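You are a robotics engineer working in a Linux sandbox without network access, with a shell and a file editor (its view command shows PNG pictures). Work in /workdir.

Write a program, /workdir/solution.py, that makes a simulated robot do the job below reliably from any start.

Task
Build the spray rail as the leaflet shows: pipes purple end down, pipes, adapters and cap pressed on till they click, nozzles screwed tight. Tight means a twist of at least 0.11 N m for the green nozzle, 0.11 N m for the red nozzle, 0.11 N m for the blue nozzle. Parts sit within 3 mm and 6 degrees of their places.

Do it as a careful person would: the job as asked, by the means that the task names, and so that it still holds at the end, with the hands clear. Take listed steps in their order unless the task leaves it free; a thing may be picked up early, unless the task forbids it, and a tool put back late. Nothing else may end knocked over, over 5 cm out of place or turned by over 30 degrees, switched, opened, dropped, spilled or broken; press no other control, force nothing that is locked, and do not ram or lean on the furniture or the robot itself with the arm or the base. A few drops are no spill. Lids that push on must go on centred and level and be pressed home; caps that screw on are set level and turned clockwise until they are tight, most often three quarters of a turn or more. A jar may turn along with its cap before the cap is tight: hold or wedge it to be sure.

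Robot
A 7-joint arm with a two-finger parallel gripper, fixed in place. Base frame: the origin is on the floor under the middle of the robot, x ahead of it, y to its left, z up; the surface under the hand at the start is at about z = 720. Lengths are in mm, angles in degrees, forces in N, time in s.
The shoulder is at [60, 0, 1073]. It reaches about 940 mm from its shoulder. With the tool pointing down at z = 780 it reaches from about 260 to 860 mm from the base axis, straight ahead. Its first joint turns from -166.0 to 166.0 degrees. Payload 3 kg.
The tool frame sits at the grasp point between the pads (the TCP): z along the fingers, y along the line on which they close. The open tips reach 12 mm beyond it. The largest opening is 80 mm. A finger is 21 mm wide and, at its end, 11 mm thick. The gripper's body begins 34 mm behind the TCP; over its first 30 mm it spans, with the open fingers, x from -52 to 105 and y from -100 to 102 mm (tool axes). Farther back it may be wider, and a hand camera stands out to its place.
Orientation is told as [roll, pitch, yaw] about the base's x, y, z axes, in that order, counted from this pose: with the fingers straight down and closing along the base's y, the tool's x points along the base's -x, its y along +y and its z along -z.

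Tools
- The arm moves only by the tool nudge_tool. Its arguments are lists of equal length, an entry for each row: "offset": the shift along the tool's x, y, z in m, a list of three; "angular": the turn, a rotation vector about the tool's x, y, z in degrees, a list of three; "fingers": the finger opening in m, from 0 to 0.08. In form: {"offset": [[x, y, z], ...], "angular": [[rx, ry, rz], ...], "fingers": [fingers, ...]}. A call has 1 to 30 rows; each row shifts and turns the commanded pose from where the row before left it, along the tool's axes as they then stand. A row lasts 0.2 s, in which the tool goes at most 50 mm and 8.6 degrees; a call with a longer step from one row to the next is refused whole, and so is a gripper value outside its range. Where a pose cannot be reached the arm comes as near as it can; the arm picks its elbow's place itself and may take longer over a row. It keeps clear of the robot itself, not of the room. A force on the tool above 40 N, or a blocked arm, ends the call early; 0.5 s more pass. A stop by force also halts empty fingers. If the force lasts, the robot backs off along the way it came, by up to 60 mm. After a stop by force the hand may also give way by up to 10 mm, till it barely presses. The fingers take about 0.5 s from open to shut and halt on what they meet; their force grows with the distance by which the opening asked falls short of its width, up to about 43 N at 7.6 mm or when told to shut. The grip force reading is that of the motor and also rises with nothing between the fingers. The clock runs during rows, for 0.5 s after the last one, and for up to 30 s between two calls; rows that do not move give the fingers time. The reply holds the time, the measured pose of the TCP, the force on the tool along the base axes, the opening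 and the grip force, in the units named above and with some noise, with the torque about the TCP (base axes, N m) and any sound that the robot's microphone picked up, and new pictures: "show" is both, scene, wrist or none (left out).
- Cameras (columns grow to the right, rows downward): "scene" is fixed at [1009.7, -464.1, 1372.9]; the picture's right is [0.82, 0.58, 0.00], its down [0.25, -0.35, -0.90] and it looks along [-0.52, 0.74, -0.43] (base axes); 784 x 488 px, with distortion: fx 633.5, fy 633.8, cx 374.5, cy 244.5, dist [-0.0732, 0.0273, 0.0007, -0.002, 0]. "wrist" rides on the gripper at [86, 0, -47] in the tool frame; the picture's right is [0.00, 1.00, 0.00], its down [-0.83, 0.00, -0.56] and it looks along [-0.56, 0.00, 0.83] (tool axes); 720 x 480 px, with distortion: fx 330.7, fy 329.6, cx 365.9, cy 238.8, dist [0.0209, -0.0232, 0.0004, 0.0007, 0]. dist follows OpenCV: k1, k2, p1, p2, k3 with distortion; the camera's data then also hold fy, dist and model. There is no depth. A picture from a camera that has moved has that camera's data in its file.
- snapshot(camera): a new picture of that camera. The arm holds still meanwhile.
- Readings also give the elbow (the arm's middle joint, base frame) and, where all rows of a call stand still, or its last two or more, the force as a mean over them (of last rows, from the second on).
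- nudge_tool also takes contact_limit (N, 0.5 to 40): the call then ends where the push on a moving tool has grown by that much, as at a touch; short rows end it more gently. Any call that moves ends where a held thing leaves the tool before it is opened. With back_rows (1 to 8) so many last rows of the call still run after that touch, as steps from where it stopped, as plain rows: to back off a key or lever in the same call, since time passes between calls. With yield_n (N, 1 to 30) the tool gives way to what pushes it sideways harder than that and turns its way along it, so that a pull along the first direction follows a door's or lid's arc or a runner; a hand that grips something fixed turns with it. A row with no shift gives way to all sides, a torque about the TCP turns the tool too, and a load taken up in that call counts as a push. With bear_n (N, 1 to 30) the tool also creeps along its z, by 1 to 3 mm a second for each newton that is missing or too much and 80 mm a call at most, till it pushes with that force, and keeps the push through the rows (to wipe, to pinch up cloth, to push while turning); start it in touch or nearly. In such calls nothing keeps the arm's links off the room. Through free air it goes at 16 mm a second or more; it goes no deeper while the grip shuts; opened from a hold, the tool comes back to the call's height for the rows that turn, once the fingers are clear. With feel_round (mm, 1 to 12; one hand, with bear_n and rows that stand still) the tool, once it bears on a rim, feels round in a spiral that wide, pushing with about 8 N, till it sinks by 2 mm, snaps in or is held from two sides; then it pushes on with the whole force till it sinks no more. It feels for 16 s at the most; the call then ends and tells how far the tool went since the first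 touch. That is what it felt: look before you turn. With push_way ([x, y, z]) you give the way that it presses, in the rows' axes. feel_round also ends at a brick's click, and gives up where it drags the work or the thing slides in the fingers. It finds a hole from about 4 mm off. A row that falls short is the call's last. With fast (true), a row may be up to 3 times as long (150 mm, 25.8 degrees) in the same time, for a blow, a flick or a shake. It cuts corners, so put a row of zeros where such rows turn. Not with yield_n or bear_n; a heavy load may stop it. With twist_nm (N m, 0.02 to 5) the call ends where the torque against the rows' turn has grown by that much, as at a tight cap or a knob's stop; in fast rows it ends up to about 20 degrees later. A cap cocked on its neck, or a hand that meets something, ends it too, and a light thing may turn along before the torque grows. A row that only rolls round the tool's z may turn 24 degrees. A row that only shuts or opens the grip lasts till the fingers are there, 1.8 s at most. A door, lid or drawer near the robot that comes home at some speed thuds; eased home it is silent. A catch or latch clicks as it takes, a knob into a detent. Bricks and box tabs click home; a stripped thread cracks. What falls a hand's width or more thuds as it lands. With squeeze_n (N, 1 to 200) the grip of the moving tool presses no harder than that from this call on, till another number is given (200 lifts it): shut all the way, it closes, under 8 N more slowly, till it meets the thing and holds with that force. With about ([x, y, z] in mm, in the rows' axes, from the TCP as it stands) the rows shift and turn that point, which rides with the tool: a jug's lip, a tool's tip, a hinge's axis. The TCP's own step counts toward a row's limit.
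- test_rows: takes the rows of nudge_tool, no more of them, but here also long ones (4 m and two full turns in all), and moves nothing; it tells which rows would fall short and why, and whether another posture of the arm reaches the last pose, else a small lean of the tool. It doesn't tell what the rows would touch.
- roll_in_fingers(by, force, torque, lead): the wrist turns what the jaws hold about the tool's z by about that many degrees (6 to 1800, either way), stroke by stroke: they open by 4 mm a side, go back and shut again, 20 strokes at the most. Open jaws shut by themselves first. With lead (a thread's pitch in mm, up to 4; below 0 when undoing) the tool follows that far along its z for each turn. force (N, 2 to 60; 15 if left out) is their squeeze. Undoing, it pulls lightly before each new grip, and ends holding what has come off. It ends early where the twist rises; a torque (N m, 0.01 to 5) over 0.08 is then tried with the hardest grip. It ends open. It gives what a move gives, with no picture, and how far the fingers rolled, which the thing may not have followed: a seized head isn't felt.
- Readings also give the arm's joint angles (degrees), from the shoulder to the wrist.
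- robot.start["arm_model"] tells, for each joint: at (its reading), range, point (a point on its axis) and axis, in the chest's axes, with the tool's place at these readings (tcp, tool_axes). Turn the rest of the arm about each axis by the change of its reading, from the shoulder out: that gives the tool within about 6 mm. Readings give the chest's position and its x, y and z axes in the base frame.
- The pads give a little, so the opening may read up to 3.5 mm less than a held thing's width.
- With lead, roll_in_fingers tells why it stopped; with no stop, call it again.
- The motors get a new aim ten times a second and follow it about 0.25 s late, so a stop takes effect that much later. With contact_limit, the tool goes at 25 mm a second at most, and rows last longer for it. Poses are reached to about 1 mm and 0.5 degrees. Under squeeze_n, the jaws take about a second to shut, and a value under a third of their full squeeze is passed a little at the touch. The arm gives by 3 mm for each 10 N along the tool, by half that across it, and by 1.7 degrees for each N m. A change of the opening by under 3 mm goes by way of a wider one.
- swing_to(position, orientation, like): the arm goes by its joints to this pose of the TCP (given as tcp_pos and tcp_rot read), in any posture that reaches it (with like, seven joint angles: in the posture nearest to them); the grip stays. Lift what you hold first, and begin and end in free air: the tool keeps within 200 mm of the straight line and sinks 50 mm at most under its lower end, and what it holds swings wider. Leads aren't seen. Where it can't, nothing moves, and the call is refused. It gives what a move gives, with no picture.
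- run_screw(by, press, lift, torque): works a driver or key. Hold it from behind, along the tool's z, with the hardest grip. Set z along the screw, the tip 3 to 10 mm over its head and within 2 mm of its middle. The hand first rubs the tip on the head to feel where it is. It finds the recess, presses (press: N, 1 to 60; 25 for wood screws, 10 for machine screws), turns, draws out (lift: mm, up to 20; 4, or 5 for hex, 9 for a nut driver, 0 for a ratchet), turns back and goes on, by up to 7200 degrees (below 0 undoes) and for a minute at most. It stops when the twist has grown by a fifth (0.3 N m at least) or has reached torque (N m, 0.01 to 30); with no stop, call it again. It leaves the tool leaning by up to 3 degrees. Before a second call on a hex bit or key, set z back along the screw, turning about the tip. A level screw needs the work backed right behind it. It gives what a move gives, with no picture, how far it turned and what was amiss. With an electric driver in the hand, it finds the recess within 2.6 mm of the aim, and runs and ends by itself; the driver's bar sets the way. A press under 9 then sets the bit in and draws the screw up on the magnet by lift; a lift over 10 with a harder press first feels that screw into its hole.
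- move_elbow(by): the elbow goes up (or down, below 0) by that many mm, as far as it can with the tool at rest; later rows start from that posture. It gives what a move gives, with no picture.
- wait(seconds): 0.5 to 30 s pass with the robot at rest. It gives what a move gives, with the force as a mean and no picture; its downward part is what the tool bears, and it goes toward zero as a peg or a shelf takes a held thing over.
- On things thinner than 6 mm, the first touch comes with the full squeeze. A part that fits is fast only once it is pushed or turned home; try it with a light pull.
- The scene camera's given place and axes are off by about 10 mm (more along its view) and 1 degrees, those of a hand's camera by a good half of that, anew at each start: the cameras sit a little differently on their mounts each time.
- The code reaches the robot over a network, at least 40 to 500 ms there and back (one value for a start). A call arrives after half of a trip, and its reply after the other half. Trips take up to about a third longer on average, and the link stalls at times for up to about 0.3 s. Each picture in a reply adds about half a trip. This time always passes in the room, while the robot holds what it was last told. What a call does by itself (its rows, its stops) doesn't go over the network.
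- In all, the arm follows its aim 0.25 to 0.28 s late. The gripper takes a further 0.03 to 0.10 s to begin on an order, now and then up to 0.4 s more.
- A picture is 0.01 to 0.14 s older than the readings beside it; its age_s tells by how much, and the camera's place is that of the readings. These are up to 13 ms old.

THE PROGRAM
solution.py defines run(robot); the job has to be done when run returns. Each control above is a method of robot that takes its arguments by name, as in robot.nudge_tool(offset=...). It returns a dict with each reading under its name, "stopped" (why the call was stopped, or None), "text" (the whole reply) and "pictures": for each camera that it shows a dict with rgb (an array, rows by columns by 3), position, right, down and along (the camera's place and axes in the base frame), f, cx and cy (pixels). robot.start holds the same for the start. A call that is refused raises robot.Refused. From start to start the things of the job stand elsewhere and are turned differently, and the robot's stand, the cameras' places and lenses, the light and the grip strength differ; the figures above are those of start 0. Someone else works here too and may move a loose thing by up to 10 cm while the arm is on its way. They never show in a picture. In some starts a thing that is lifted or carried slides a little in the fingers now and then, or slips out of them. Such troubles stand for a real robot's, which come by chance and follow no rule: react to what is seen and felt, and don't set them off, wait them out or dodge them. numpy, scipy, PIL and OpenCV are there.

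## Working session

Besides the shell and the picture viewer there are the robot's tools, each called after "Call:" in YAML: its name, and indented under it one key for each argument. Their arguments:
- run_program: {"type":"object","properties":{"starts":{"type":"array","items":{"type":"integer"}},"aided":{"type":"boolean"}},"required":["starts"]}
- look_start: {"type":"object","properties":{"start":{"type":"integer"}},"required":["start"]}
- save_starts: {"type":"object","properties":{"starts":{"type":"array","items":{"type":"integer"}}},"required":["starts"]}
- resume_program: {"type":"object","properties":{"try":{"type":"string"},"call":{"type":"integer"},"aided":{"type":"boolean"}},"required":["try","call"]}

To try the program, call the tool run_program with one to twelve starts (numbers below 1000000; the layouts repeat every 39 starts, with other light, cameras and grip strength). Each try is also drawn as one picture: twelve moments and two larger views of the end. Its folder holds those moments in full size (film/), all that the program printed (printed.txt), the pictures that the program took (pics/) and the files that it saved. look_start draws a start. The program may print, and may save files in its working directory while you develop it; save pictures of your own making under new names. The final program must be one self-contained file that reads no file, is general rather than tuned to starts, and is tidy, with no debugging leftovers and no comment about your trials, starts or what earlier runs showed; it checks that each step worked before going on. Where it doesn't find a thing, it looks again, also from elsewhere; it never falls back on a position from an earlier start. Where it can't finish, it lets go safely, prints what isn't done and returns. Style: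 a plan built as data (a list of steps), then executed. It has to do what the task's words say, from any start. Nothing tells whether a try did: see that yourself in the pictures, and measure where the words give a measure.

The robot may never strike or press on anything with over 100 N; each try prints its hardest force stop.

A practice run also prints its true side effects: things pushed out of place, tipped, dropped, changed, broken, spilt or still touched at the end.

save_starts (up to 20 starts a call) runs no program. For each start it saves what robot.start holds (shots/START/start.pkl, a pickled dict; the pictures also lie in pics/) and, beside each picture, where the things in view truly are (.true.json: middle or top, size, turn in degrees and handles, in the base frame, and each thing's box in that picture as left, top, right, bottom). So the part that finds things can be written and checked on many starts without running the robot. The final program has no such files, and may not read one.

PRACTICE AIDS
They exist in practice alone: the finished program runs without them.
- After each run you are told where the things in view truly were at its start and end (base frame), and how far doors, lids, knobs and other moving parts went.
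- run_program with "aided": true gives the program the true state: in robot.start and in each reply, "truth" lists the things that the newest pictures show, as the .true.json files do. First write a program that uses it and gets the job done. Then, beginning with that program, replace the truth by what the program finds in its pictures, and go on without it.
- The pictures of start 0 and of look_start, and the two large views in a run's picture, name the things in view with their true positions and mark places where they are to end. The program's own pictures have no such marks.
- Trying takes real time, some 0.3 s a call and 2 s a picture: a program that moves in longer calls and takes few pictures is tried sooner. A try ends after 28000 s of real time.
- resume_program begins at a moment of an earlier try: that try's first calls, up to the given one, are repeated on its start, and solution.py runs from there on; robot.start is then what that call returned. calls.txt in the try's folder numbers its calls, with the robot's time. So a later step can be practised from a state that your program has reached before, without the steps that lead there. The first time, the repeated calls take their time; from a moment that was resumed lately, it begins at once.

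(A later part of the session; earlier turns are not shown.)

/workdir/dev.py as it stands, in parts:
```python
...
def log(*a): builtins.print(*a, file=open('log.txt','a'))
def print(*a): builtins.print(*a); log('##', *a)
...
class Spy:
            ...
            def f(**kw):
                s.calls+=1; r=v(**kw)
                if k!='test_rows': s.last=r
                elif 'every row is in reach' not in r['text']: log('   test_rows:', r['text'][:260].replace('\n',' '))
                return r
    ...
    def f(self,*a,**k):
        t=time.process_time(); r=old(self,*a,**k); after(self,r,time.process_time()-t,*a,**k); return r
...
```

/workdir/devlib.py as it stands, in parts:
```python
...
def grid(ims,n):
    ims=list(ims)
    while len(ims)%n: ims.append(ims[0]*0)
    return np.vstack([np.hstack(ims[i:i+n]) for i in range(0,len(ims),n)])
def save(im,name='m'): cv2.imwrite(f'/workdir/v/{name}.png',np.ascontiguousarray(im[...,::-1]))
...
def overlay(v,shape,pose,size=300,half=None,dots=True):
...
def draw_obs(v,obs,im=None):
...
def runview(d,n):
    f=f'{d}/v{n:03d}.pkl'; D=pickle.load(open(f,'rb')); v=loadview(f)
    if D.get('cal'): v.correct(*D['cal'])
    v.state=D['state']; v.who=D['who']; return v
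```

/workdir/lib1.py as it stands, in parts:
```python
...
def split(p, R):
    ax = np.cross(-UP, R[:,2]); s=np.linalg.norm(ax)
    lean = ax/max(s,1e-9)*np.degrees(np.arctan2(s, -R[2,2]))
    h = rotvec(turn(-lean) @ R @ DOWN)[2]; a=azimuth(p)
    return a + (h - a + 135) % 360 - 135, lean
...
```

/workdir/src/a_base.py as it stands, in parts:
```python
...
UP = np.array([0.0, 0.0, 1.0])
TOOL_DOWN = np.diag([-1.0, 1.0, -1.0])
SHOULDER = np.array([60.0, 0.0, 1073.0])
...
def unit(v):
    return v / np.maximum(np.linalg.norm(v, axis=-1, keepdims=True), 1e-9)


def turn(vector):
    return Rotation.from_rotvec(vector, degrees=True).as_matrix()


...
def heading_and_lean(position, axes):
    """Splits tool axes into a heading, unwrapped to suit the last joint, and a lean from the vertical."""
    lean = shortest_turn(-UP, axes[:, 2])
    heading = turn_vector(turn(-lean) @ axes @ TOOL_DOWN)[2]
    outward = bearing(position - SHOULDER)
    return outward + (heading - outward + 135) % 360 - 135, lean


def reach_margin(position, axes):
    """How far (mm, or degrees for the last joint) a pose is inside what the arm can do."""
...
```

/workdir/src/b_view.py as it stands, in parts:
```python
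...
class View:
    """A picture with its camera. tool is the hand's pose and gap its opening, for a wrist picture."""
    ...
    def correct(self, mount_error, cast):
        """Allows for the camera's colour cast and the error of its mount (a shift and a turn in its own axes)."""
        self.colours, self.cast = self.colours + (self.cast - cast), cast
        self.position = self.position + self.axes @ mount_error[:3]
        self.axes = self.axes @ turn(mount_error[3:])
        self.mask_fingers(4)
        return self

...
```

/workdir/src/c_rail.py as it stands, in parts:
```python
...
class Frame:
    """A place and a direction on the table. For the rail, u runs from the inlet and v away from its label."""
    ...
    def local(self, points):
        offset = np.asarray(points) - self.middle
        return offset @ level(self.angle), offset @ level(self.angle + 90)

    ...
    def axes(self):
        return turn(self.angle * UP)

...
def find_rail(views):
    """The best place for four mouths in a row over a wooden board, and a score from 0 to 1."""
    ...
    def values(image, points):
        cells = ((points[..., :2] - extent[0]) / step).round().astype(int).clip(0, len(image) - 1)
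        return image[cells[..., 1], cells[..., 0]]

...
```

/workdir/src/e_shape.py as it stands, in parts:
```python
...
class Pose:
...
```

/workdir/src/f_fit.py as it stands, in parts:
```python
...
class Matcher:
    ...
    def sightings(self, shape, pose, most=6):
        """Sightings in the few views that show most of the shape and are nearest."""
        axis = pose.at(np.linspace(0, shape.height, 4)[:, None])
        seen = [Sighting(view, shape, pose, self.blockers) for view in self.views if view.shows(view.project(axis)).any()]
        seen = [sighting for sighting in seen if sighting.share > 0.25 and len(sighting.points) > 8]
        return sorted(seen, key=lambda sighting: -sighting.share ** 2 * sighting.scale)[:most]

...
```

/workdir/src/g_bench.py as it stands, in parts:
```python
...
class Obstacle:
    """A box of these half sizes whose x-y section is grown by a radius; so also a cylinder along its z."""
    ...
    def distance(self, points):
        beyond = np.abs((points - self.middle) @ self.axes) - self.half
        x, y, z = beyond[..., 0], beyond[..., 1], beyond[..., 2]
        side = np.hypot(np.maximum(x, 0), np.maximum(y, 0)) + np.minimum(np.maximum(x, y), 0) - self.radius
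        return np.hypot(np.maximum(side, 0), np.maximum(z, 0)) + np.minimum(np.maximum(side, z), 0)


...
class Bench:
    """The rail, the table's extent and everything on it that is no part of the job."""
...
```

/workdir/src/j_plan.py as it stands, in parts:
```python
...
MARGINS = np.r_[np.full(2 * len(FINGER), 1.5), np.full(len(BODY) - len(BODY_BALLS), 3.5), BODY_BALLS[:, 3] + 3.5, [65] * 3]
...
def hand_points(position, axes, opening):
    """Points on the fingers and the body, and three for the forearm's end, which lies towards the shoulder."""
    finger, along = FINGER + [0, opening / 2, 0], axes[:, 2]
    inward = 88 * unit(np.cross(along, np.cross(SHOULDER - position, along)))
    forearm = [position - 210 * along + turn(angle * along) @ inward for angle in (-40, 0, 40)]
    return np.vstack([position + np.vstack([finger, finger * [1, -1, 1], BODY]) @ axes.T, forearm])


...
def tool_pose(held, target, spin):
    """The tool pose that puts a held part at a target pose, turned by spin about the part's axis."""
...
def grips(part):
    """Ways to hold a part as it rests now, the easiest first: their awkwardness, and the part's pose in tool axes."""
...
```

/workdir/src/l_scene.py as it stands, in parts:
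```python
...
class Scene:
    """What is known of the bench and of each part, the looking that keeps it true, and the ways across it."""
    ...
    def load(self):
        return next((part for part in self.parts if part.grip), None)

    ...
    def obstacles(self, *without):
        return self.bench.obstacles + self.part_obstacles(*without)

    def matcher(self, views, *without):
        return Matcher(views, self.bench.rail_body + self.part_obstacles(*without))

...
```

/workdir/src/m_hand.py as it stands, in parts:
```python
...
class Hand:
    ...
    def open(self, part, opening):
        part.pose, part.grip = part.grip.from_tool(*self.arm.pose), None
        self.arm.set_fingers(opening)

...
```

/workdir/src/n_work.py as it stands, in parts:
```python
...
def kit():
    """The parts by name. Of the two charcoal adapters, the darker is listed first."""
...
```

```bash
cd /workdir; cat > sl <<'E'
#!/bin/bash
# short log
grep -v "^c" /workdir/runs/$1/log.txt | grep -v "snap \|CHECK True\|^       " | cut -c1-${2:-210}
E
chmod +x sl; ./sl 020_start1; echo; ./sl 020_start4 | tail -32
```

```text
   SEARCH cpu 21 missing []
   BENCH [414.0, 527.1, 793.0] -45.1 [[-560.0, 592.0], [-292.0, 432.0]] [[318.6, 622.7], [382.2, 559.0], [445.8, 495.3], [509.4, 431.6]] [-0.57 -0.5   4.28 -0.26  0.17 -0.2 ]
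   PLAN grey adapter cpu 1.6 cost 19.9 grip [0.0, 0.0, 20.0] slant 0 easing 0 pick h40 lean 0 open 49 place h50 lean 0 open 49
   GRIP grey adapter [-0.0, 0.0, 19.9] [0.2, -0.0, -100.0] TRUE [352.0, 712.0, 741.0] tilt 0 err [0.1, -0.8, 0.0]
   HELD grey adapter [-1.7, -0.0, 19.9] [0.2, 0.0, -100.0] ada 0.17 ada 0.17 ada 0.11 ada 0.22 TRUE [623.0, 85.0, 782.0] tilt 0 err [1.1, 1.3, -0.4]
   PLAN third screen cpu 3.2 None
   PLAN third screen cpu 2.8 None
   PLAN third screen cpu 2.6 None
   PLAN red nozzle cpu 1.7 cost 51.2 grip [6.0, -0.0, 16.4] slant 20 easing 0 pick h80 lean 20 open 41 place h100 lean 20 open 41
   GRIP red nozzle [5.8, 0.0, 16.0] [-34.4, -0.0, -93.9] TRUE [717.0, 476.0, 731.0] tilt 0 err [0.3, 0.8, 0.8]
   HELD red nozzle [4.1, -0.0, 16.6] [-34.4, 0.0, -93.9] noz 0.37 noz 0.33 noz 0.33 noz 0.43 TRUE [228.0, 397.0, 771.0] tilt 0 err [-0.2, 2.3, -0.2]
== STEP short riser call 82 real 13:31:15
   PLAN short riser cpu 0.7 cost 26.3 grip [-21.9, 0.0, 60.1] slant 20 easing 0 pick h260 lean 20 open 43 place h110 lean 20 open 43
   GRIP short riser [-22.1, 0.0, 60.8] [34.5, -0.0, -93.8] TRUE [138.0, 836.0, 757.0] tilt 0 err [0.4, 0.1, 0.5]
   HELD short riser [-23.2, -0.0, 63.8] [34.5, 0.0, -93.8] pip 0.21 pip 0.30 pip 0.31 pip 0.32 TRUE [382.0, 560.0, 869.0] tilt 1 err [0.8, -0.5, 2.0]
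   MATE [382.7, 559.1, 778.0] moved [0.4, 0.2] soc 0.32
   ABOVE short riser 0.1 pip 0.64 TRUE [382.0, 559.0, 816.0] tilt 0 err [0.7, 0.1, -0.5]
== STEP long riser call 112 real 13:31:58
   PLAN long riser cpu 0.4 cost 0.1 grip [0.0, 0.0, 114.0] slant 0 easing 0 pick h110 lean 0 open 43 place h110 lean 0 open 43
   GRIP long riser [-0.2, 0.0, 113.6] [-0.2, -0.0, -100.0] TRUE [248.0, 672.0, 792.0] tilt 0 err [-0.3, 0.3, 0.5]
   HELD long riser [-0.7, -0.0, 113.6] [-0.2, -0.0, -100.0] pip 0.17 pip 0.18 pip 0.18 pip 0.18 TRUE [317.0, 623.0, 900.0] tilt 0 err [-0.0, 0.9, -0.0]
   MATE [318.6, 623.1, 778.0] moved [0.0, 0.4] soc 0.29
   ABOVE long riser 0.1 pip 0.57 TRUE [318.0, 622.0, 841.0] tilt 0 err [0.6, 1.1, -0.5]
== STEP stub pipe call 140 real 13:32:30
   PLAN stub pipe cpu 0.5 cost 5.0 grip [0.0, 0.0, 41.0] slant 0 easing 0 pick h70 lean 0 open 43 place h90 lean 0 open 43
   GRIP stub pipe [0.6, -0.0, 41.2] [-0.2, -0.0, -100.0] TRUE [331.0, 459.0, 746.0] tilt 0 err [-0.7, 0.5, -0.0]
   HELD stub pipe [0.2, 0.0, 41.2] [-0.2, 0.0, -100.0] pip 0.28 pip 0.28 pip 0.26 pip 0.20 TRUE [508.0, 432.0, 863.0] tilt 1 err [0.0, 0.1, 0.3]
   MATE [509.5, 431.8, 778.0] moved [0.1, 0.2] soc 0.38
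   ABOVE stub pipe -0.3 pip 0.58 TRUE [509.0, 431.0, 804.0] tilt 0 err [0.5, 0.8, 0.0]
== STEP medium riser call 166 real 13:32:56
   PLAN medium riser cpu 0.4 cost 0.0 grip [0.0, 0.0, 89.0] slant 0 easing 0 pick h130 lean 0 open 43 place h100 lean 0 open 43
   GRIP medium riser [-0.3, 0.0, 89.4] [0.3, 0.0, -100.0] TRUE [112.0, 447.0, 770.0] tilt 0 err [0.1, 0.5, 0.0]
   HELD medium riser [-0.2, 0.0, 88.9] [0.3, 0.0, -100.0] pip 0.17 pip 0.18 pip 0.18 pip 0.18 TRUE [446.0, 494.0, 888.0] tilt 1 err [-0.1, -0.1, -0.1]
   MATE [445.7, 495.4, 778.0] moved [-0.2, 0.2] soc 0.31
   ABOVE medium riser -0.4 pip 0.62 TRUE [445.0, 495.0, 828.0] tilt 0 err [0.7, 0.4, 0.0]
== STEP purple adapter call 192 real 13:33:22
   PLAN purple adapter cpu 2.0 cost 9.9 grip [0.0, 0.0, 20.0] slant 0 easing 0 pick h90 lean 0 open 49 place h110 lean 0 open 49
   GRIP purple adapter [-0.9, 0.0, 19.4] [0.0, -0.0, -100.0] TRUE [396.0, 246.0, 741.0] tilt 0 err [1.3, -0.6, 0.0]
   HELD purple adapter [-2.7, 0.0, 19.4] [-0.0, -0.0, -100.0] ada 0.22 ada 0.22 ada 0.23 ada 0.28 TRUE [379.0, 560.0, 914.0] tilt 1 err [-0.1, 0.6, -0.0]
   MATE [381.9, 559.0, 834.8] moved [-0.7, -0.1] pip 0.60
   ABOVE purple adapter -0.6 ada 0.45 TRUE [382.0, 559.0, 856.0] tilt 1 err [-0.1, 0.0, -0.2]
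== STEP black adapter call 219 real 13:33:53
   PLAN black adapter cpu 1.5 cost 9.7 grip [0.0, 0.0, 20.0] slant 0 easing 0 pick h140 lean 0 open 49 place h110 lean 0 open 49
   GRIP black adapter [-0.5, 0.0, 21.0] [0.0, 0.0, -100.0] TRUE [29.0, 627.0, 741.0] tilt 0 err [1.0, 0.1, 0.0]
   HELD black adapter [-1.7, -0.0, 21.0] [-0.0, -0.0, -100.0] ada 0.24 ada 0.26 ada 0.26 ada 0.30 TRUE [318.0, 623.0, 964.0] tilt 0 err [-0.2, 0.4, -0.1]
   MATE [318.2, 622.7, 884.8] moved [-0.4, -0.4] pip 0.57
   ABOVE black adapter -0.6 ada 0.48 TRUE [318.0, 622.0, 906.0] tilt 0 err [0.2, 0.7, -0.2]
== STEP grey adapter call 249 real 13:34:28
   PLAN grey adapter cpu 1.6 cost 9.6 grip [0.0, 0.0, 20.0] slant 0 easing 0 pick h50 lean 0 open 49 place h100 lean 0 open 49
   GRIP grey adapter [-0.3, -0.0, 19.7] [-0.3, 0.0, -100.0] TRUE [625.0, 86.0, 741.0] tilt 0 err [-0.3, -0.3, 0.0]
   HELD grey adapter [-2.1, -0.0, 19.7] [-0.3, 0.0, -100.0] ada 0.21 ada 0.19 ada 0.21 ada 0.22 TRUE [445.0, 495.0, 939.0] tilt 1 err [-0.2, 1.4, -0.1]
   MATE [445.7, 495.3, 859.8] moved [0.0, -0.2] pip 0.63
   ABOVE grey adapter -0.5 ada 0.41 TRUE [445.0, 495.0, 881.0] tilt 1 err [0.7, 0.3, -0.2]
== STEP first screen call 279 real 13:35:02
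   PLAN first screen cpu 0.6 cost 8.3 grip [0.0, 0.0, 29.0] slant 0 easing 0 pick h70 lean 0 open 32 place h110 lean 0 open 32
   GRIP first screen [0.4, -0.0, 28.8] [-0.2, 0.0, -100.0] TRUE [431.0, 171.0, 733.0] tilt 0 err [-0.1, 0.9, 0.0]
   HELD first screen [-0.7, -0.0, 28.6] [3.9, 0.0, -99.9] scr 0.37 scr 0.36 scr 0.44 scr 0.42 TRUE [317.0, 623.0, 979.0] tilt 0 err [-0.2, 1.0, 0.2]
   MATE [318.6, 622.4, 902.6] moved [0.4, -0.3] ada 0.43
   ABOVE first screen 0.7 scr 0.67 TRUE [319.0, 622.0, 916.0] tilt 0 err [-0.4, 0.4, -0.4]
== STEP second screen call 303 real 13:35:29
   PLAN second screen cpu 1.8 cost 8.5 grip [0.0, 0.0, 29.0] slant 0 easing 0 pick h50 lean 0 open 32 place h110 lean 0 open 32
   GRIP second screen [-0.8, -0.0, 29.7] [0.0, 0.0, -100.0] TRUE [609.0, 468.0, 733.0] tilt 0 err [0.8, 0.7, 0.0]
   HELD second screen [-1.9, 0.0, 29.9] [3.9, 0.0, -99.9] scr 0.36 scr 0.36 scr 0.44 scr 0.43 TRUE [383.0, 559.0, 929.0] tilt 0 err [-0.3, 2.0, -0.7]
   MATE [382.0, 558.6, 852.6] moved [0.1, -0.4] ada 0.46
   ABOVE second screen 0.4 scr 0.65 TRUE [382.0, 558.0, 866.0] tilt 0 err [0.0, 0.6, -0.4]
== STEP third screen call 328 real 13:35:56
   PLAN third screen cpu 4.7 None
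   PLAN third screen cpu 4.7 None
   PLAN third screen cpu 4.8 None
   PLAN third screen cpu 4.7 None
## third screen: the hand has no room to take it
   PLAN third screen cpu 4.3 None
   PLAN third screen cpu 4.4 None
   PLAN third screen cpu 4.4 None
   PLAN third screen cpu 4.0 None
## third screen: the hand has no room to take it
   PLAN third screen cpu 3.2 None
   PLAN third screen cpu 3.2 None
   PLAN third screen cpu 3.0 None
   PLAN third screen cpu 2.5 None
## third screen: the hand has no room to take it
   PLAN third screen cpu 4.6 None
   PLAN third screen cpu 4.6 None
   PLAN third screen cpu 4.6 None
   PLAN third screen cpu 4.6 None
## third screen: the hand has no room to take it
   PLAN third screen cpu 3.1 None
   PLAN third screen cpu 3.5 None
   PLAN third screen cpu 2.4 None
   PLAN third screen cpu 2.5 None
## third screen: the hand has no room to take it
   PLAN third screen cpu 4.5 None
   PLAN third screen cpu 4.6 None
   PLAN third screen cpu 4.1 None
   PLAN third screen cpu 3.6 None
## third screen: the hand has no room to take it
## Stopped: the third screen could not be fitted
## Not done: third screen, red nozzle, blue nozzle, green nozzle, flush cap

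   PLAN first screen cpu 4.8 None
   PLAN first screen cpu 4.8 None
   PLAN first screen cpu 4.8 None
   PLAN first screen cpu 4.9 None
## first screen: the hand has no room to take it
   PLAN first screen cpu 3.1 None
   PLAN first screen cpu 3.3 None
   PLAN first screen cpu 2.5 None
   PLAN first screen cpu 3.2 None
## first screen: the hand has no room to take it
   PLAN first screen cpu 4.7 None
   PLAN first screen cpu 3.0 None
   PLAN first screen cpu 2.5 None
   PLAN first screen cpu 2.4 None
## first screen: the hand has no room to take it
   PLAN first screen cpu 4.0 None
   PLAN first screen cpu 3.8 None
   PLAN first screen cpu 2.7 None
   PLAN first screen cpu 2.6 None
## first screen: the hand has no room to take it
   PLAN first screen cpu 3.5 None
   PLAN first screen cpu 4.2 None
   PLAN first screen cpu 4.3 None
   PLAN first screen cpu 3.9 None
## first screen: the hand has no room to take it
   PLAN first screen cpu 4.9 None
   PLAN first screen cpu 4.9 None
   PLAN first screen cpu 5.1 None
   PLAN first screen cpu 5.4 None
## first screen: the hand has no room to take it
## Stopped: the first screen could not be fitted
## Not done: first screen, second screen, third screen, red nozzle, blue nozzle, green nozzle, flush cap
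```

```bash
cd /workdir && ./sl 020_start2 | head -70; grep -n -B8 -m1 "forearm on" runs/020_start2/log.txt | cut -c1-220
```

```text
   SEARCH cpu 37 missing []
   BENCH [715.6, -20.4, 793.0] -90.0 [[-556.0, 596.0], [-292.0, 436.0]] [[715.7, 114.6], [715.7, 24.6], [715.6, -65.4], [715.5, -155.4]] [-1.51 -4.02  2.46  0.07 -0.46  0.35]
   PLAN third screen cpu 0.3 cost 5.5 grip [0.0, 0.0, 29.0] slant 0 easing 0 pick h150 lean 0 open 32 place h0 lean 0 open 32
   GRIP third screen [-0.2, 0.0, 28.9] [0.3, -0.0, -100.0] TRUE [821.0, -45.0, 733.0] tilt 0 err [0.2, 0.1, 0.0]
   HELD third screen [-2.0, -0.0, 28.9] [0.3, 0.0, -100.0] scr 0.38 scr 0.37 scr 0.37 scr 0.45 TRUE [493.0, -426.0, 772.0] tilt 1 err [1.4, -0.1, 0.3]
== STEP short riser call 56 real 13:30:43
   PLAN short riser cpu 0.8 None
   PLAN short riser cpu 3.1 None
   PLAN short riser cpu 3.3 None
   PLAN short riser cpu 3.2 None
   PLAN purple adapter cpu 2.0 cost 8.1 grip [0.0, 0.0, 20.0] slant 0 easing 0 pick h60 lean 0 open 49 place h50 lean 0 open 49
   GRIP purple adapter [0.1, 0.0, 20.4] [-0.2, 0.0, -100.0] TRUE [520.0, 153.0, 741.0] tilt 0 err [0.4, -0.6, 0.0]
   HELD purple adapter [-0.8, -0.0, 20.4] [-0.2, -0.0, -100.0] ada 0.20 ada 0.21 ada 0.21 ada 0.25 TRUE [495.0, 57.0, 782.0] tilt 0 err [-0.2, 0.4, -0.7]
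   PLAN short riser cpu 0.7 None
   PLAN short riser cpu 7.0 cost 90.2 grip [-50.4, 0.0, 40.7] slant 60 easing 0 pick h98 lean 30 open 43 place h70 lean 60 open 43
   GRIP short riser [-50.6, 0.0, 40.7] [86.5, -0.0, -50.2] TRUE [579.0, 206.0, 733.0] tilt 90 err [0.2, 0.6, 0.3]
   HELD short riser [-50.6, -0.0, 40.6] [86.5, 0.0, -50.2] pip 0.22 pip 0.22 pip 0.05 pip 0.02 TRUE [493.0, 155.0, 798.0] tilt 0 err [-0.1, 0.8, -0.4]
   PLAN short riser cpu 0.4 cost 4.1 grip [0.0, 0.0, 64.0] slant 0 easing 0 pick h60 lean 0 open 43 place h50 lean 0 open 43
   GRIP short riser [-0.5, 0.0, 64.2] [0.5, -0.0, -100.0] TRUE [494.0, 155.0, 757.0] tilt 0 err [0.4, 0.2, 0.5]
   HELD short riser [-1.0, 0.0, 64.2] [0.5, 0.0, -100.0] pip 0.31 pip 0.31 pip 0.31 pip 0.20 TRUE [715.0, 25.0, 874.0] tilt 0 err [0.9, 0.6, -0.1]
   MATE [715.3, 24.9, 778.0] moved [-0.3, 0.3] soc 0.36
   ABOVE short riser -0.2 pip 0.55 TRUE [715.0, 25.0, 816.0] tilt 0 err [0.3, -0.1, -0.5]
== STEP long riser call 138 real 13:32:36
   PLAN long riser cpu 0.4 cost 0.1 grip [0.0, 0.0, 114.0] slant 0 easing 0 pick h70 lean 0 open 43 place h50 lean 0 open 43
   GRIP long riser [-1.1, -0.0, 114.7] [0.5, 0.0, -100.0] TRUE [730.0, 281.0, 792.0] tilt 0 err [0.5, 0.3, 0.5]
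   HELD long riser [-2.1, -0.0, 114.7] [0.5, -0.0, -100.0] pip 0.17 pip 0.17 pip 0.18 pip 0.18 TRUE [716.0, 115.0, 899.0] tilt 0 err [0.1, 0.6, -0.6]
   MATE [715.3, 114.7, 778.0] moved [-0.4, 0.2] soc 0.35
   ABOVE long riser 0.2 pip 0.60 TRUE [715.0, 115.0, 841.0] tilt 0 err [0.3, -0.3, -0.5]
== STEP stub pipe call 163 real 13:33:03
   PLAN stub pipe cpu 0.7 cost 17.3 grip [7.1, -0.0, 40.4] slant 10 easing 0 pick h-30 lean 10 open 43 place h30 lean 10 open 43
   GRIP stub pipe [6.5, 0.0, 40.2] [-16.8, -0.0, -98.6] TRUE [815.0, 227.0, 746.0] tilt 0 err [-0.0, -0.8, 0.0]
   HELD stub pipe [6.5, 0.0, 39.9] [-16.8, -0.0, -98.6] pip 0.26 pip 0.29 pip 0.20 pip 0.31 TRUE [715.0, -155.0, 863.0] tilt 0 err [0.8, -0.0, -0.2]
   MATE [715.7, -155.0, 778.0] moved [0.2, 0.4] soc 0.31
   ABOVE stub pipe -0.1 pip 0.60 TRUE [715.0, -155.0, 804.0] tilt 0 err [0.7, -0.0, 0.0]
== STEP medium riser call 188 real 13:33:31
   PLAN medium riser cpu 0.4 cost 0.1 grip [0.0, 0.0, 89.0] slant 0 easing 0 pick h90 lean 0 open 43 place h40 lean 0 open 43
   GRIP medium riser [0.5, -0.0, 89.4] [-0.2, 0.0, -100.0] TRUE [515.0, 383.0, 770.0] tilt 0 err [0.2, 0.3, 0.0]
   HELD medium riser [-0.6, -0.0, 89.4] [-0.2, 0.0, -100.0] pip 0.18 pip 0.17 pip 0.18 pip 0.18 TRUE [715.0, -66.0, 886.0] tilt 0 err [1.2, 1.2, 0.1]
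   MATE [715.6, -65.1, 778.0] moved [0.0, 0.3] soc 0.36
   ABOVE medium riser -0.2 pip 0.62 TRUE [715.0, -65.0, 828.0] tilt 0 err [0.6, -0.1, 0.0]
== STEP purple adapter call 214 real 13:34:04
   PLAN purple adapter cpu 2.0 cost 9.9 grip [0.0, 0.0, 20.0] slant 0 easing 0 pick h50 lean 0 open 49 place h60 lean 0 open 49
   GRIP purple adapter [0.5, 0.0, 19.1] [0.0, 0.0, -100.0] TRUE [493.0, 56.0, 741.0] tilt 0 err [-0.1, -1.1, -0.0]
   HELD purple adapter [-0.9, 0.0, 19.1] [0.0, 0.0, -100.0] ada 0.21 ada 0.22 ada 0.22 ada 0.27 TRUE [716.0, 25.0, 915.0] tilt 1 err [0.2, 0.8, 0.4]
   MATE [715.5, 24.9, 834.8] moved [0.2, 0.0] pip 0.60
   ABOVE purple adapter -0.3 ada 0.42 TRUE [715.0, 25.0, 856.0] tilt 0 err [0.5, -0.1, -0.2]
== STEP black adapter call 240 real 13:34:32
   PLAN black adapter cpu 2.9 cost 10.0 grip [0.0, 0.0, 20.0] slant 0 easing 0 pick h10 lean 0 open 49 place h50 lean 0 open 49
   GRIP black adapter [0.0, -0.0, 20.2] [0.2, -0.0, -100.0] TRUE [538.0, -108.0, 741.0] tilt 0 err [-0.9, 0.3, -0.0]
   HELD black adapter [-0.3, -0.0, 20.2] [0.2, 0.0, -100.0] ada 0.25 ada 0.25 ada 0.26 ada 0.30 TRUE [715.0, 115.0, 964.0] tilt 0 err [0.7, 0.1, 0.4]
   MATE [715.4, 114.9, 884.8] moved [0.2, 0.2] pip 0.57
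   ABOVE black adapter -0.4 ada 0.49 TRUE [715.0, 115.0, 906.0] tilt 0 err [0.4, -0.1, -0.2]
== STEP grey adapter call 270 real 13:35:07
   PLAN grey adapter cpu 0.8 cost 9.7 grip [0.0, 0.0, 20.0] slant 0 easing 0 pick h40 lean 0 open 49 place h40 lean 0 open 49
   GRIP grey adapter [-0.7, -0.0, 20.5] [0.2, 0.0, -100.0] TRUE [470.0, -60.0, 741.0] tilt 0 err [-1.1, 0.4, 0.0]
   HELD grey adapter [-0.7, 0.0, 19.6] [0.2, -0.0, -100.0] ada 0.18 ada 0.21 ada 0.21 ada 0.21 TRUE [715.0, -65.0, 940.0] tilt 0 err [-0.3, -0.3, 0.3]
   MATE [715.4, -65.1, 859.8] moved [-0.2, 0.0] pip 0.60
   ABOVE grey adapter -0.2 ada 0.39 TRUE [715.0, -65.0, 881.0] tilt 1 err [0.4, -0.1, -0.2]
== STEP first screen call 297 real 13:35:39
   PLAN first screen cpu 1.4 cost 8.3 grip [0.0, 0.0, 29.0] slant 0 easing 0 pick h30 lean 0 open 32 place h50 lean 0 open 32
   GRIP first screen [-0.1, 0.0, 29.4] [0.2, 0.0, -100.0] TRUE [502.0, -158.0, 733.0] tilt 0 err [0.8, -0.0, -0.0]
   HELD first screen [-1.0, 0.0, 29.4] [0.2, -0.0, -100.0] scr 0.30 scr 0.29 scr 0.27 scr 0.30 TRUE [715.0, 114.0, 982.0] tilt 1 err [0.9, 1.7, -0.5]
   MATE [715.1, 114.6, 902.6] moved [-0.3, -0.3] ada 0.50
   ABOVE first screen 0.3 scr 0.66 TRUE [715.0, 115.0, 916.0] tilt 0 err [0.1, -0.4, -0.4]
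== STEP second screen call 321 real 13:36:04
   PLAN second screen cpu 2.6 cost 31.4 grip [-5.0, 0.0, 28.6] slant 10 easing 0 pick h20 lean 10 open 32 place h70 lean 10 open 32
## second screen: the arm was stopped on its way (stopped in row 3: the arm was blocked (forearm on something outside); the commanded pose is now the measured one)
   PLAN second screen cpu 2.5 cost 30.1 grip [-5.0, 0.0, 28.6] slant 10 easing 0 pick h20 lean 10 open 32 place h70 lean 10 open 32
## second screen: the arm was stopped on its way (stopped in row 3: the arm was blocked (forearm on something outside); the commanded pose is now the measured one)
   PLAN second screen cpu 2.5 cost 30.5 grip [-5.0, 0.0, 28.6] slant 10 easing 0 pick h20 lean 10 open 32 place h70 lean 10 open 32
396-   snap 56
397-   CHECK True scr 0.35
398-c329 t500.8 move_freely<take<fetch [809.3, 2.3, 803.7] [0.0, 10.0, 20.1] F [-0.4, 0.1, 0.5] Mz 0.02 gap 32.0 
399-c330 t501.8 picture<look<check [809.4, 2.4, 804.2] [0.0, 10.0, 20.1] F [0.0, 0.0, -0.1] Mz 0.0 gap 32.0 
400-   snap 57
401-   CHECK True scr 0.48
402-c332 t504.6 move_freely<settle<close_in [809.6, 3.4, 770.7] [0.0, 10.0, 20.1] F [0.1, -0.5, -0.1] Mz -0.06 gap 32.0 
403-c333 t506.3 move_freely<settle<close_in [814.5, 4.6, 760.7] [0.0, 8.9, 19.9] F [-1.2, -0.3, 0.0] Mz 0.01 gap 32.0 ['the forearm leant on something, up to 34 N']
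404:c334 t508.1 move_freely<settle<close_in [820.0, 4.1, 770.5] [-0.4, 9.0, 19.8] F [0.8, 0.3, -0.1] Mz 0.01 gap 32.0 ['the forearm leant on something, up to 46 N', 'stops so far: 1', 'stopped in row 3: the arm was block
```

View /workdir/runs/020_start2/film.png

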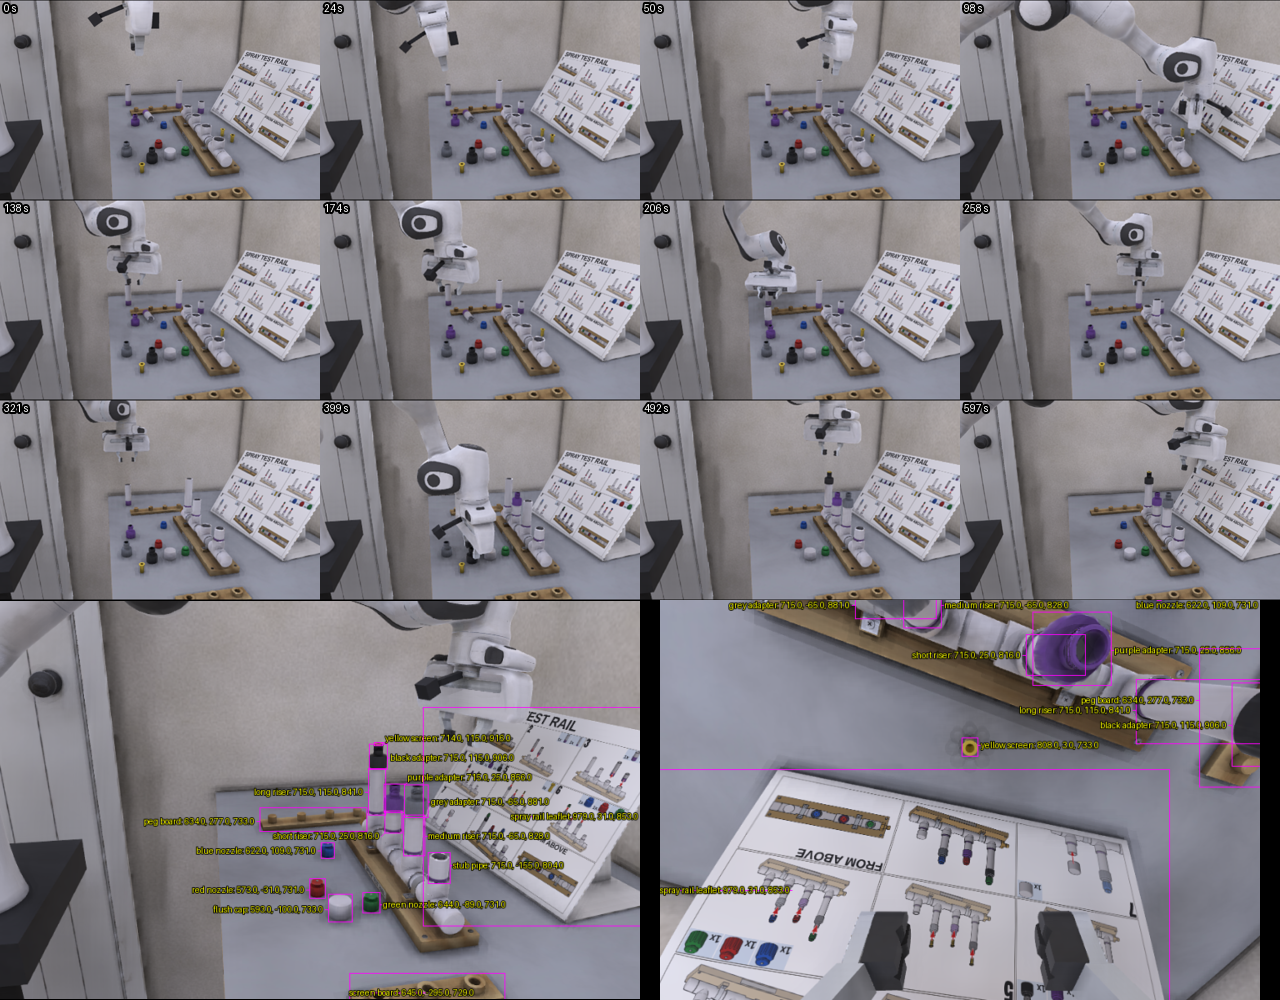

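```bash
cd /workdir && cat truthlib.py; cat >> devlib.py <<'E'

class FakeArm:
    def __init__(s): s.opening=80; s.position=np.array([475.,246,1034]); s.axes=TOOL_DOWN.copy()
    def can_reach(s,*a): return True
    @property
    def pose(s): return s.position,s.axes
def load_scene(d,call=None):
    d='/workdir/runs/'+d
    if call is None: call=min(int(f.split('_')[-1][:-3]) for f in glob.glob(d+'/state_*.pk'))
    S=pickle.load(open(f'{d}/state_{call}.pk','rb')); B=pickle.load(open(f'{d}/bench.pk','rb'))
    parts=kit(); sc=Scene(FakeArm(),list(parts.values())); sc.calibration=S['cal']
    b=sc.bench=Bench.__new__(Bench)
    for k,v in B.items(): setattr(b,k,[Obstacle(*o) for o in v] if isinstance(v,list) else v)
    b.rail=Frame(*B['rail'])
    for p in sc.parts:
        pose,p.fitted,p.lightness=S['parts'][p.name]; p.pose=pose and Pose(*pose)
    return sc,parts
E
cat > t.py <<'E'
from devlib import *
for d,n in (('020_start1','third screen'),('020_start4','first screen')):
    sc,parts=load_scene(d); p=parts[n]; b=sc.bench
    print(n,p.pose,b.rail.local(p.pose.foot))
    obs=sc.obstacles(p)
    names=['flat']*len(b.flats)+['peg']*(len(b.obstacles)-len(b.flats)-12)+['left','right','back','leaflet','mani','s0','s1','s2','s3','cl','cl','table']+['part']*40
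    res=[]
    for cost,g in grips(p):
        for spin in range(0,360,10):
            pos,ax=tool_pose(g,p.pose,spin)
            pts=hand_points(pos,ax,25)
            D=np.array([t.distance(pts)-MARGINS for t in obs]); i,j=np.unravel_index(D.argmin(),D.shape)
            reach=min(reach_margin(pos,ax),reach_margin(pos+130*UP,ax))
            res.append((min(D.min(),reach),D.min(),reach,np.degrees(np.arctan2(g.axis[0],-g.axis[2])),heading_and_lean(pos,ax)[0]-b.rail.angle,names[i],(pts[j]-pos)@ax))
    for r in sorted(res,key=lambda r:-r[0])[:12]: print('%.1f room %.1f reach %.0f slant %.0f head %.0f'%r[:5],*r[5:])
E
python t.py
```

```text
import json,pickle,numpy as np
def truth(i):
    T={}
    for c in ['scene','wrist']:
        for t in json.load(open(f'/workdir/shots/{i}/pics/000_{c}.true.json'))['things']:
            T[(t['name'],tuple(t['centre']))]=t
    return list(T.values())
def start(i): return pickle.load(open(f'/workdir/shots/{i}/start.pkl','rb'))
third screen Pose(foot=array([524.06, 486.23, 720.  ]), axis=array([0., 0., 1.])) (np.float64(106.67759676825777), np.float64(48.99075483105775))
-0.6 room -0.6 reach 38 slant 20 head 85 flat [  3.5 -12.5  12. ]
-1.6 room -1.6 reach 40 slant 20 head 75 flat [ -3.5 -24.5  12. ]
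-1.7 room -1.7 reach 75 slant 10 head 85 flat [  3.5 -24.5  12. ]
-2.4 room -2.4 reach 11 slant -10 head 275 s2 [ -0. -54. -84.]
-2.6 room -2.6 reach 37 slant 20 head 95 cl [10.5 24.5 12. ]
-2.7 room -2.7 reach 21 slant -10 head 265 s3 [  0.   56.  -78.5]
-3.0 room -3.0 reach 44 slant 20 head 65 flat [ -3.5 -18.5  12. ]
-3.1 room -3.1 reach -2 slant 30 head 85 flat [  3.5 -12.5  12. ]
-3.7 room -3.7 reach 2 slant 30 head 75 flat [ -3.5 -24.5  12. ]
-3.7 room -3.7 reach -2 slant 30 head 95 cl [10.5 24.5 12. ]
-4.5 room -4.5 reach 76 slant 10 head 75 s3 [  0. -54. -84.]
-5.6 room -5.6 reach 1 slant 30 head 105 cl [10.5 18.5 12. ]
first screen Pose(foot=array([514.79, 422.47, 720.  ]), axis=array([0., 0., 1.])) (np.float64(144.99102614060143), np.float64(47.93584146302093))
-0.6 room -0.6 reach 18 slant -20 head 265 flat [-3.5 12.5 12. ]
-0.6 room -0.6 reach 8 slant -20 head 275 flat [-3.5 12.5 12. ]
-0.6 room -0.6 reach 88 slant 20 head 85 flat [ 3.5 12.5 12. ]
-0.6 room -0.6 reach 89 slant 20 head 95 flat [ 3.5 12.5 12. ]
-1.7 room -1.7 reach 28 slant -10 head 255 flat [-3.5 12.5 12. ]
-1.7 room -1.7 reach 18 slant -10 head 265 flat [-3.5 12.5 12. ]
-1.7 room -1.7 reach 92 slant 10 head 75 flat [  3.5 -12.5  12. ]
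-1.7 room -1.7 reach 102 slant 10 head 85 flat [  3.5 -12.5  12. ]
-1.7 room -1.7 reach 8 slant -10 head 275 s2 [ -27. -100.  -34.]
-2.0 room -2.0 reach 112 slant 10 head 95 s2 [ 27. 102. -34.]
-2.5 room -2.5 reach 82 slant 0 head 65 flat [  3.5 -12.5  12. ]
-2.5 room -2.5 reach 92 slant 0 head 75 flat [ 10.5 -12.5  12. ]
```

```bash
cd /workdir && cat > t.py <<'E'
from devlib import *
ims=[]
for d,n in (('020_start1','third screen'),('020_start4','first screen')):
    sc,parts=load_scene(d); p=parts[n]; b=sc.bench
    vs=[runview('runs/'+d,i) for i in range(2,12)]
    for v in vs:
        if not pickle.load(open(f'runs/{d}/v002.pkl','rb'))['cal']: v.correct(*sc.calibration)
    m=sc.matcher(vs,p)
    for s in m.sightings(p.shape,p.pose,4):
        v=s.view; v.rgb=draw_obs(v,b.flats[-1:]); ims.append(overlay(v,p.shape,p.pose,360,half=70,dots=False))
save(grid(ims,4))
E
rm -f v/m.png; python t.py
```

```text
(no output)
```

View /workdir/v/m.png

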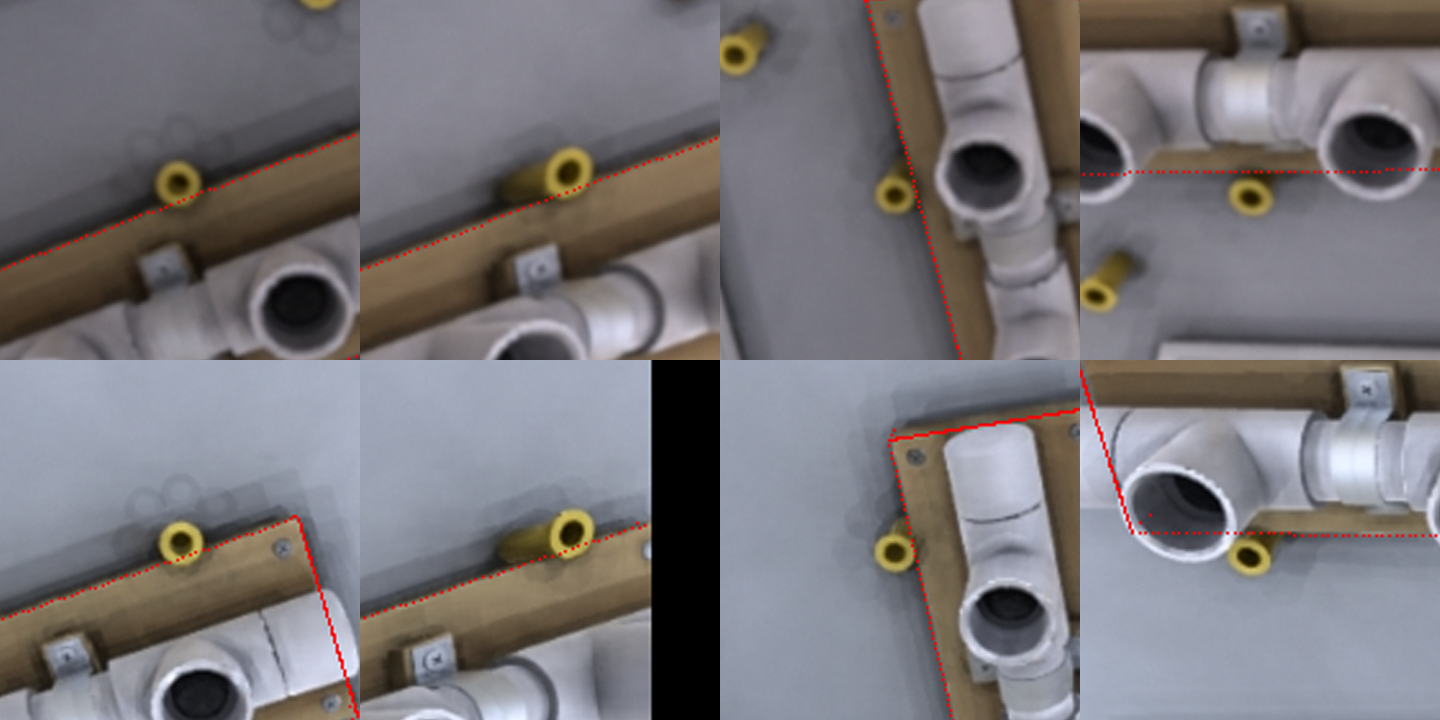

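```bash
cd /workdir && python - <<'E'
import json
from devlib import *
J=json.load(open('shots/1/pics/000_scene.true.json')); print({k:(v if k!='things' else len(v)) for k,v in J.items()})
names={}
for i in range(29):
    T=truth0(i); n=[t['name'] for t in T]
    core=[t for t in T if any(k in t['name'] for k in ('riser','pipe','adapter','nozzle','cap','yellow screen'))]
    s,r=find_rail([View(start0(i)['pictures']['scene'])])
    L=[t for t in T if 'leaflet' in t['name']]
    print(i,len(core),'%.2f'%s,r.middle[:2],r.angle,[ (t['centre'],t['yaw']) for t in L],[x for x in n if 'board' in x])
print(start0(0)['arm_model'])
E
```

```text
{'time_s': 0.0, 'things': 16}
0 14 0.93 [463.37 567.74] -44.0 [] ['screen board']
1 14 0.72 [408.26 584.63] -46.0 [] ['screen board']
2 14 0.64 [ 672.43 -114.97] -92.0 [] ['screen board']
3 14 0.75 [427.37 555.74] -44.0 [] ['peg board']
4 14 0.88 [364.91 493.31] -43.0 [] ['peg board']
5 14 0.93 [526.37 567.74] -44.0 [] ['screen board']
6 14 0.88 [319.37 558.74] -44.0 [([477.0, 726.0, 853.0], -43.0)] ['screen board']
7 14 0.54 [571.91 499.31] -43.0 [] []
8 14 0.90 [364.37 567.74] -44.0 [] []
9 14 0.86 [379.91 544.31] -43.0 [] ['peg board']
10 14 0.71 [555.82 549.18] -45.0 [] []
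11 14 0.92 [454.37 486.74] -44.0 [] ['peg board']
12 14 0.56 [492.26 494.63] -46.0 [] ['screen board']
13 14 0.71 [354.82 456.18] -45.0 [] []
14 14 0.91 [435.82 507.18] -45.0 [] ['peg board']
15 14 0.90 [492.26 542.63] -46.0 [] ['peg board']
16 14 0.90 [378.82 480.18] -45.0 [] ['peg board']
17 14 0.75 [426.82 495.18] -45.0 [] ['peg board']
18 14 0.69 [366.26 542.63] -46.0 [] ['screen board']
19 14 0.82 [ 534.74 -405.37] -134.0 [] []
20 14 0.91 [303.82 543.18] -45.0 [] []
21 14 0.91 [441.82 405.18] -45.0 [([638.0, 606.0, 853.0], -50.0)] ['peg board']
22 14 0.84 [453.26 560.63] -46.0 [] ['peg board']
23 13 0.73 [522.82 546.18] -45.0 [] []
24 14 0.62 [479.69 464.09] -47.0 [] ['screen board']
25 14 0.84 [686.79 218.01] -89.0 [] ['screen board']
26 14 0.53 [480.97 426.68] -39.0 [] ['peg board']
27 14 0.55 [517.52 493.04] -49.0 [] ['peg board']
28 14 0.79 [433.37 525.74] -44.0 [] ['screen board']
{'at': [30.66, -8.56, 0.07, 134.09, 0.01, 54.47, 30.7], 'range': [[-164.0, 164.0], [-99.0, 99.0], [-164.0, 164.0], [6.0, 174.0], [-164.0, 164.0], [-33.0, 179.0], [-209.0, 119.0]], 'point': [[60.0, 0.0, 0.0], [60.0, 0.0, 0.0], [19.5, -24.0, 312.5], [89.7, 17.7, 324.8], [399.5, 201.8, 168.7], [399.5, 201.8, 168.7], [475.2, 246.8, 61.7]], 'axis': [[0.0, 0.0, 1.0], [-0.5099, 0.8602, 0.0], [-0.128, -0.0759, 0.9889], [-0.5109, 0.8597, -0.0002], [0.6996, 0.4157, -0.5812], [-0.5108, 0.8597, -0.0001], [0.0, -0.0001, -1.0]], 'slides': [False, False, False, False, False, False, False], 'tcp': [475.2, 246.7, -38.3], 'tool_axes': [[-1.0, -0.0002, 0.0], [-0.0002, 1.0, -0.0001], [0.0, -0.0001, -1.0]]}
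```

```bash
cd /workdir && head -5 runs/020_start2/calls.txt | cut -c1-300; grep -n "forearm" runs/020_start2/log.txt | grep "^[0-9]*:c" | cut -c1-170; cat > t.py <<'E'
from devlib import *
def forearm_frame(position, axes):
    along=axes[:,2]; forearm=position-SHOULDER
    for _ in range(3):
        side=unit(np.cross(forearm,along))
        wrist=position-210*along-88*np.cross(along,side)
        reach=wrist-SHOULDER; length=np.linalg.norm(reach)
        bend=np.degrees(np.arccos(np.clip((length**2+393**2-327**2)/(2*length*393),-1,1)))+12
        forearm=turn(bend*unit(np.cross(UP,reach)))@unit(reach)
    return wrist,side,forearm
print(forearm_frame(np.array([475.2,246.7,1034.7]),TOOL_DOWN))
for p,r in (([809.6, 3.4, 770.7],[0.0, 10.0, 20.1]),([814.5, 4.6, 760.7],[0.0, 8.9, 19.9]),([809.8,3.4,762],[0,10,20])):
    ax=Rotation.from_euler('xyz',r,degrees=True).as_matrix()@TOOL_DOWN
    w,s,f=forearm_frame(np.array(p),ax); print(w,s,f)
    for name,top in (('black',np.array([715,115,928.6])),('grey',np.array([715,-65,902.])),('purple',np.array([715,25,877.]))):
        d=top-w; print('  ',name,'x',d@np.cross(s,f),'y',d@s,'z',d@f)
E
python t.py
```

```text
1 4.5 s nudge_tool
2 5.5 s wait
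3 5.6 s snapshot
4 10.2 s nudge_tool
5 11.3 s wait
403:c333 t506.3 move_freely<settle<close_in [814.5, 4.6, 760.7] [0.0, 8.9, 19.9] F [-1.2, -0.3, 0.0] Mz 0.01 gap 32.0 ['the forearm leant on something, up to 34 N']
404:c334 t508.1 move_freely<settle<close_in [820.0, 4.1, 770.5] [-0.4, 9.0, 19.8] F [0.8, 0.3, -0.1] Mz 0.01 gap 32.0 ['the forearm leant on something, up to 46 N', 'stop
419:c349 t523.8 move_freely<settle<close_in [814.0, 4.9, 761.3] [-0.1, 8.8, 20.0] F [-0.1, 0.2, -0.4] Mz -0.01 gap 31.7 ['the forearm leant on something, up to 34 N', 'st
420:c350 t524.8 move_freely<settle<close_in [816.8, 5.3, 762.5] [-0.1, 8.3, 20.0] F [-0.4, -0.3, -0.1] Mz 0.04 gap 31.7 ['the forearm leant on something, up to 45 N', 'st
422:c351 t525.7 set_fingers<recover<execute [816.0, 5.1, 761.7] [0.2, 8.6, 20.0] F [0.6, 0.1, -0.2] Mz -0.02 gap 43.5 ['the forearm leant on something, up to 7 N', 'stops
423:c352 t527.3 recover<execute<execute [815.1, 5.7, 799.8] [0.2, 8.7, 20.0] F [0.0, 0.4, -0.1] Mz -0.03 gap 43.5 ['the forearm leant on something, up to 5 N', 'stops so 
435:c365 t540.4 move_freely<settle<close_in [813.5, 4.8, 760.6] [0.1, 9.1, 19.8] F [-0.1, -1.1, -0.7] Mz 0.01 gap 32.1 ['the forearm leant on something, up to 32 N', 'sto
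436:c366 t541.5 move_freely<settle<close_in [815.5, 5.2, 761.3] [0.1, 8.5, 19.8] F [-0.5, 0.8, -0.3] Mz 0.0 gap 32.1 ['the forearm leant on something, up to 46 N', 'stops
438:c367 t542.5 set_fingers<recover<execute [815.5, 4.9, 761.6] [0.0, 8.7, 19.7] F [0.3, 0.2, -0.6] Mz 0.01 gap 43.8 ['the forearm leant on something, up to 12 N', 'stops
439:c368 t544.0 recover<execute<execute [815.2, 4.9, 800.6] [0.0, 8.9, 19.8] F [0.5, -0.9, 0.2] Mz -0.05 gap 43.8 ['the forearm leant on something, up to 8 N', 'stops so 
451:c381 t557.0 move_freely<settle<close_in [814.3, 4.3, 760.8] [-0.1, 8.9, 19.7] F [-0.2, 0.4, 0.3] Mz 0.01 gap 31.8 ['the forearm leant on something, up to 34 N', 'stop
452:c382 t558.0 move_freely<settle<close_in [815.4, 4.4, 762.1] [-0.1, 8.5, 19.7] F [-0.1, -0.5, -0.2] Mz 0.02 gap 31.8 ['the forearm leant on something, up to 42 N', 'st
454:c383 t558.9 set_fingers<recover<execute [815.4, 5.3, 761.3] [0.2, 8.8, 19.7] F [-0.2, 0.6, 0.5] Mz 0.03 gap 44.1 ['the forearm leant on something, up to 9 N', 'stops 
455:c384 t560.5 recover<execute<execute [815.3, 4.1, 799.9] [0.2, 8.9, 19.7] F [-1.4, 0.1, 1.0] Mz -0.01 gap 44.1 ['the forearm leant on something, up to 5 N', 'stops so 
467:c397 t573.5 move_freely<settle<close_in [813.9, 4.8, 760.7] [0.0, 9.2, 19.8] F [0.5, -1.0, -0.1] Mz 0.01 gap 31.6 ['the forearm leant on something, up to 31 N', 'stop
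468:c398 t574.6 move_freely<settle<close_in [815.1, 5.0, 761.0] [0.0, 8.7, 19.7] F [0.2, -0.6, 0.3] Mz -0.02 gap 31.6 ['the forearm leant on something, up to 46 N', 'stop
470:c399 t575.7 set_fingers<recover<execute [816.0, 5.2, 762.1] [-0.1, 8.9, 19.7] F [-0.5, 1.0, -0.8] Mz -0.02 gap 44.0 ['the forearm leant on something, up to 15 N', 'st
471:c400 t577.2 recover<execute<execute [815.4, 4.7, 799.9] [-0.1, 9.1, 19.7] F [0.3, -0.1, -0.4] Mz 0.0 gap 44.0 ['the forearm leant on something, up to 9 N', 'stops so 
483:c413 t590.2 move_freely<settle<close_in [813.8, 3.7, 761.2] [-0.1, 8.9, 19.8] F [-0.2, -0.7, 1.0] Mz 0.0 gap 31.9 ['the forearm leant on something, up to 32 N', 'stop
484:c414 t591.2 move_freely<settle<close_in [814.8, 4.1, 762.5] [0.0, 8.5, 19.7] F [0.0, -0.1, 0.2] Mz -0.01 gap 31.9 ['the forearm leant on something, up to 46 N', 'stop
486:c415 t592.2 set_fingers<recover<execute [815.2, 4.5, 762.7] [0.0, 8.3, 19.6] F [-0.2, -0.1, 0.2] Mz -0.01 gap 43.6 ['the forearm leant on something, up to 9 N', 'stop
487:c416 t593.8 recover<execute<execute [815.1, 4.6, 799.5] [0.0, 8.5, 19.7] F [0.1, -0.2, -0.6] Mz -0.01 gap 43.6 ['the forearm leant on something, up to 8 N', 'stops so
(array([ 399.55,  201.75, 1244.7 ]), array([-0.51,  0.86,  0.  ]), array([ 0.7 ,  0.42, -0.57]))
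[757.13  12.5  992.08] [-0.05  1.   -0.05] [ 0.86  0.02 -0.51]
   black x 68.73707550561322 y 107.59657226817748 z -2.7034896178824965
   grey x 104.1853603671183 y -70.55050040044651 z 7.946099300851018
   purple x 119.45566639004856 y 20.532076364133243 z 21.96669738601008
[758.07  12.36 981.15] [-0.04  1.   -0.05] [ 0.86  0.02 -0.51]
   black x 60.54160496233443 y 106.79866940024132 z -8.929523789125827
   grey x 94.75270707307143 y -71.58563108546856 z 1.802182187500762
   purple x 110.6172375933124 y 19.391302380039317 z 15.845007669467483
[757.35  12.43 983.39] [-0.05  1.   -0.05] [ 0.86  0.02 -0.51]
   black x 61.41658822431305 y 107.20836796000995 z -6.963564978935182
   grey x 96.77162283979078 y -70.94906621551648 z 3.8224596567267453
   purple x 111.99409365462684 y 20.127049063628185 z 17.936234485545953
```

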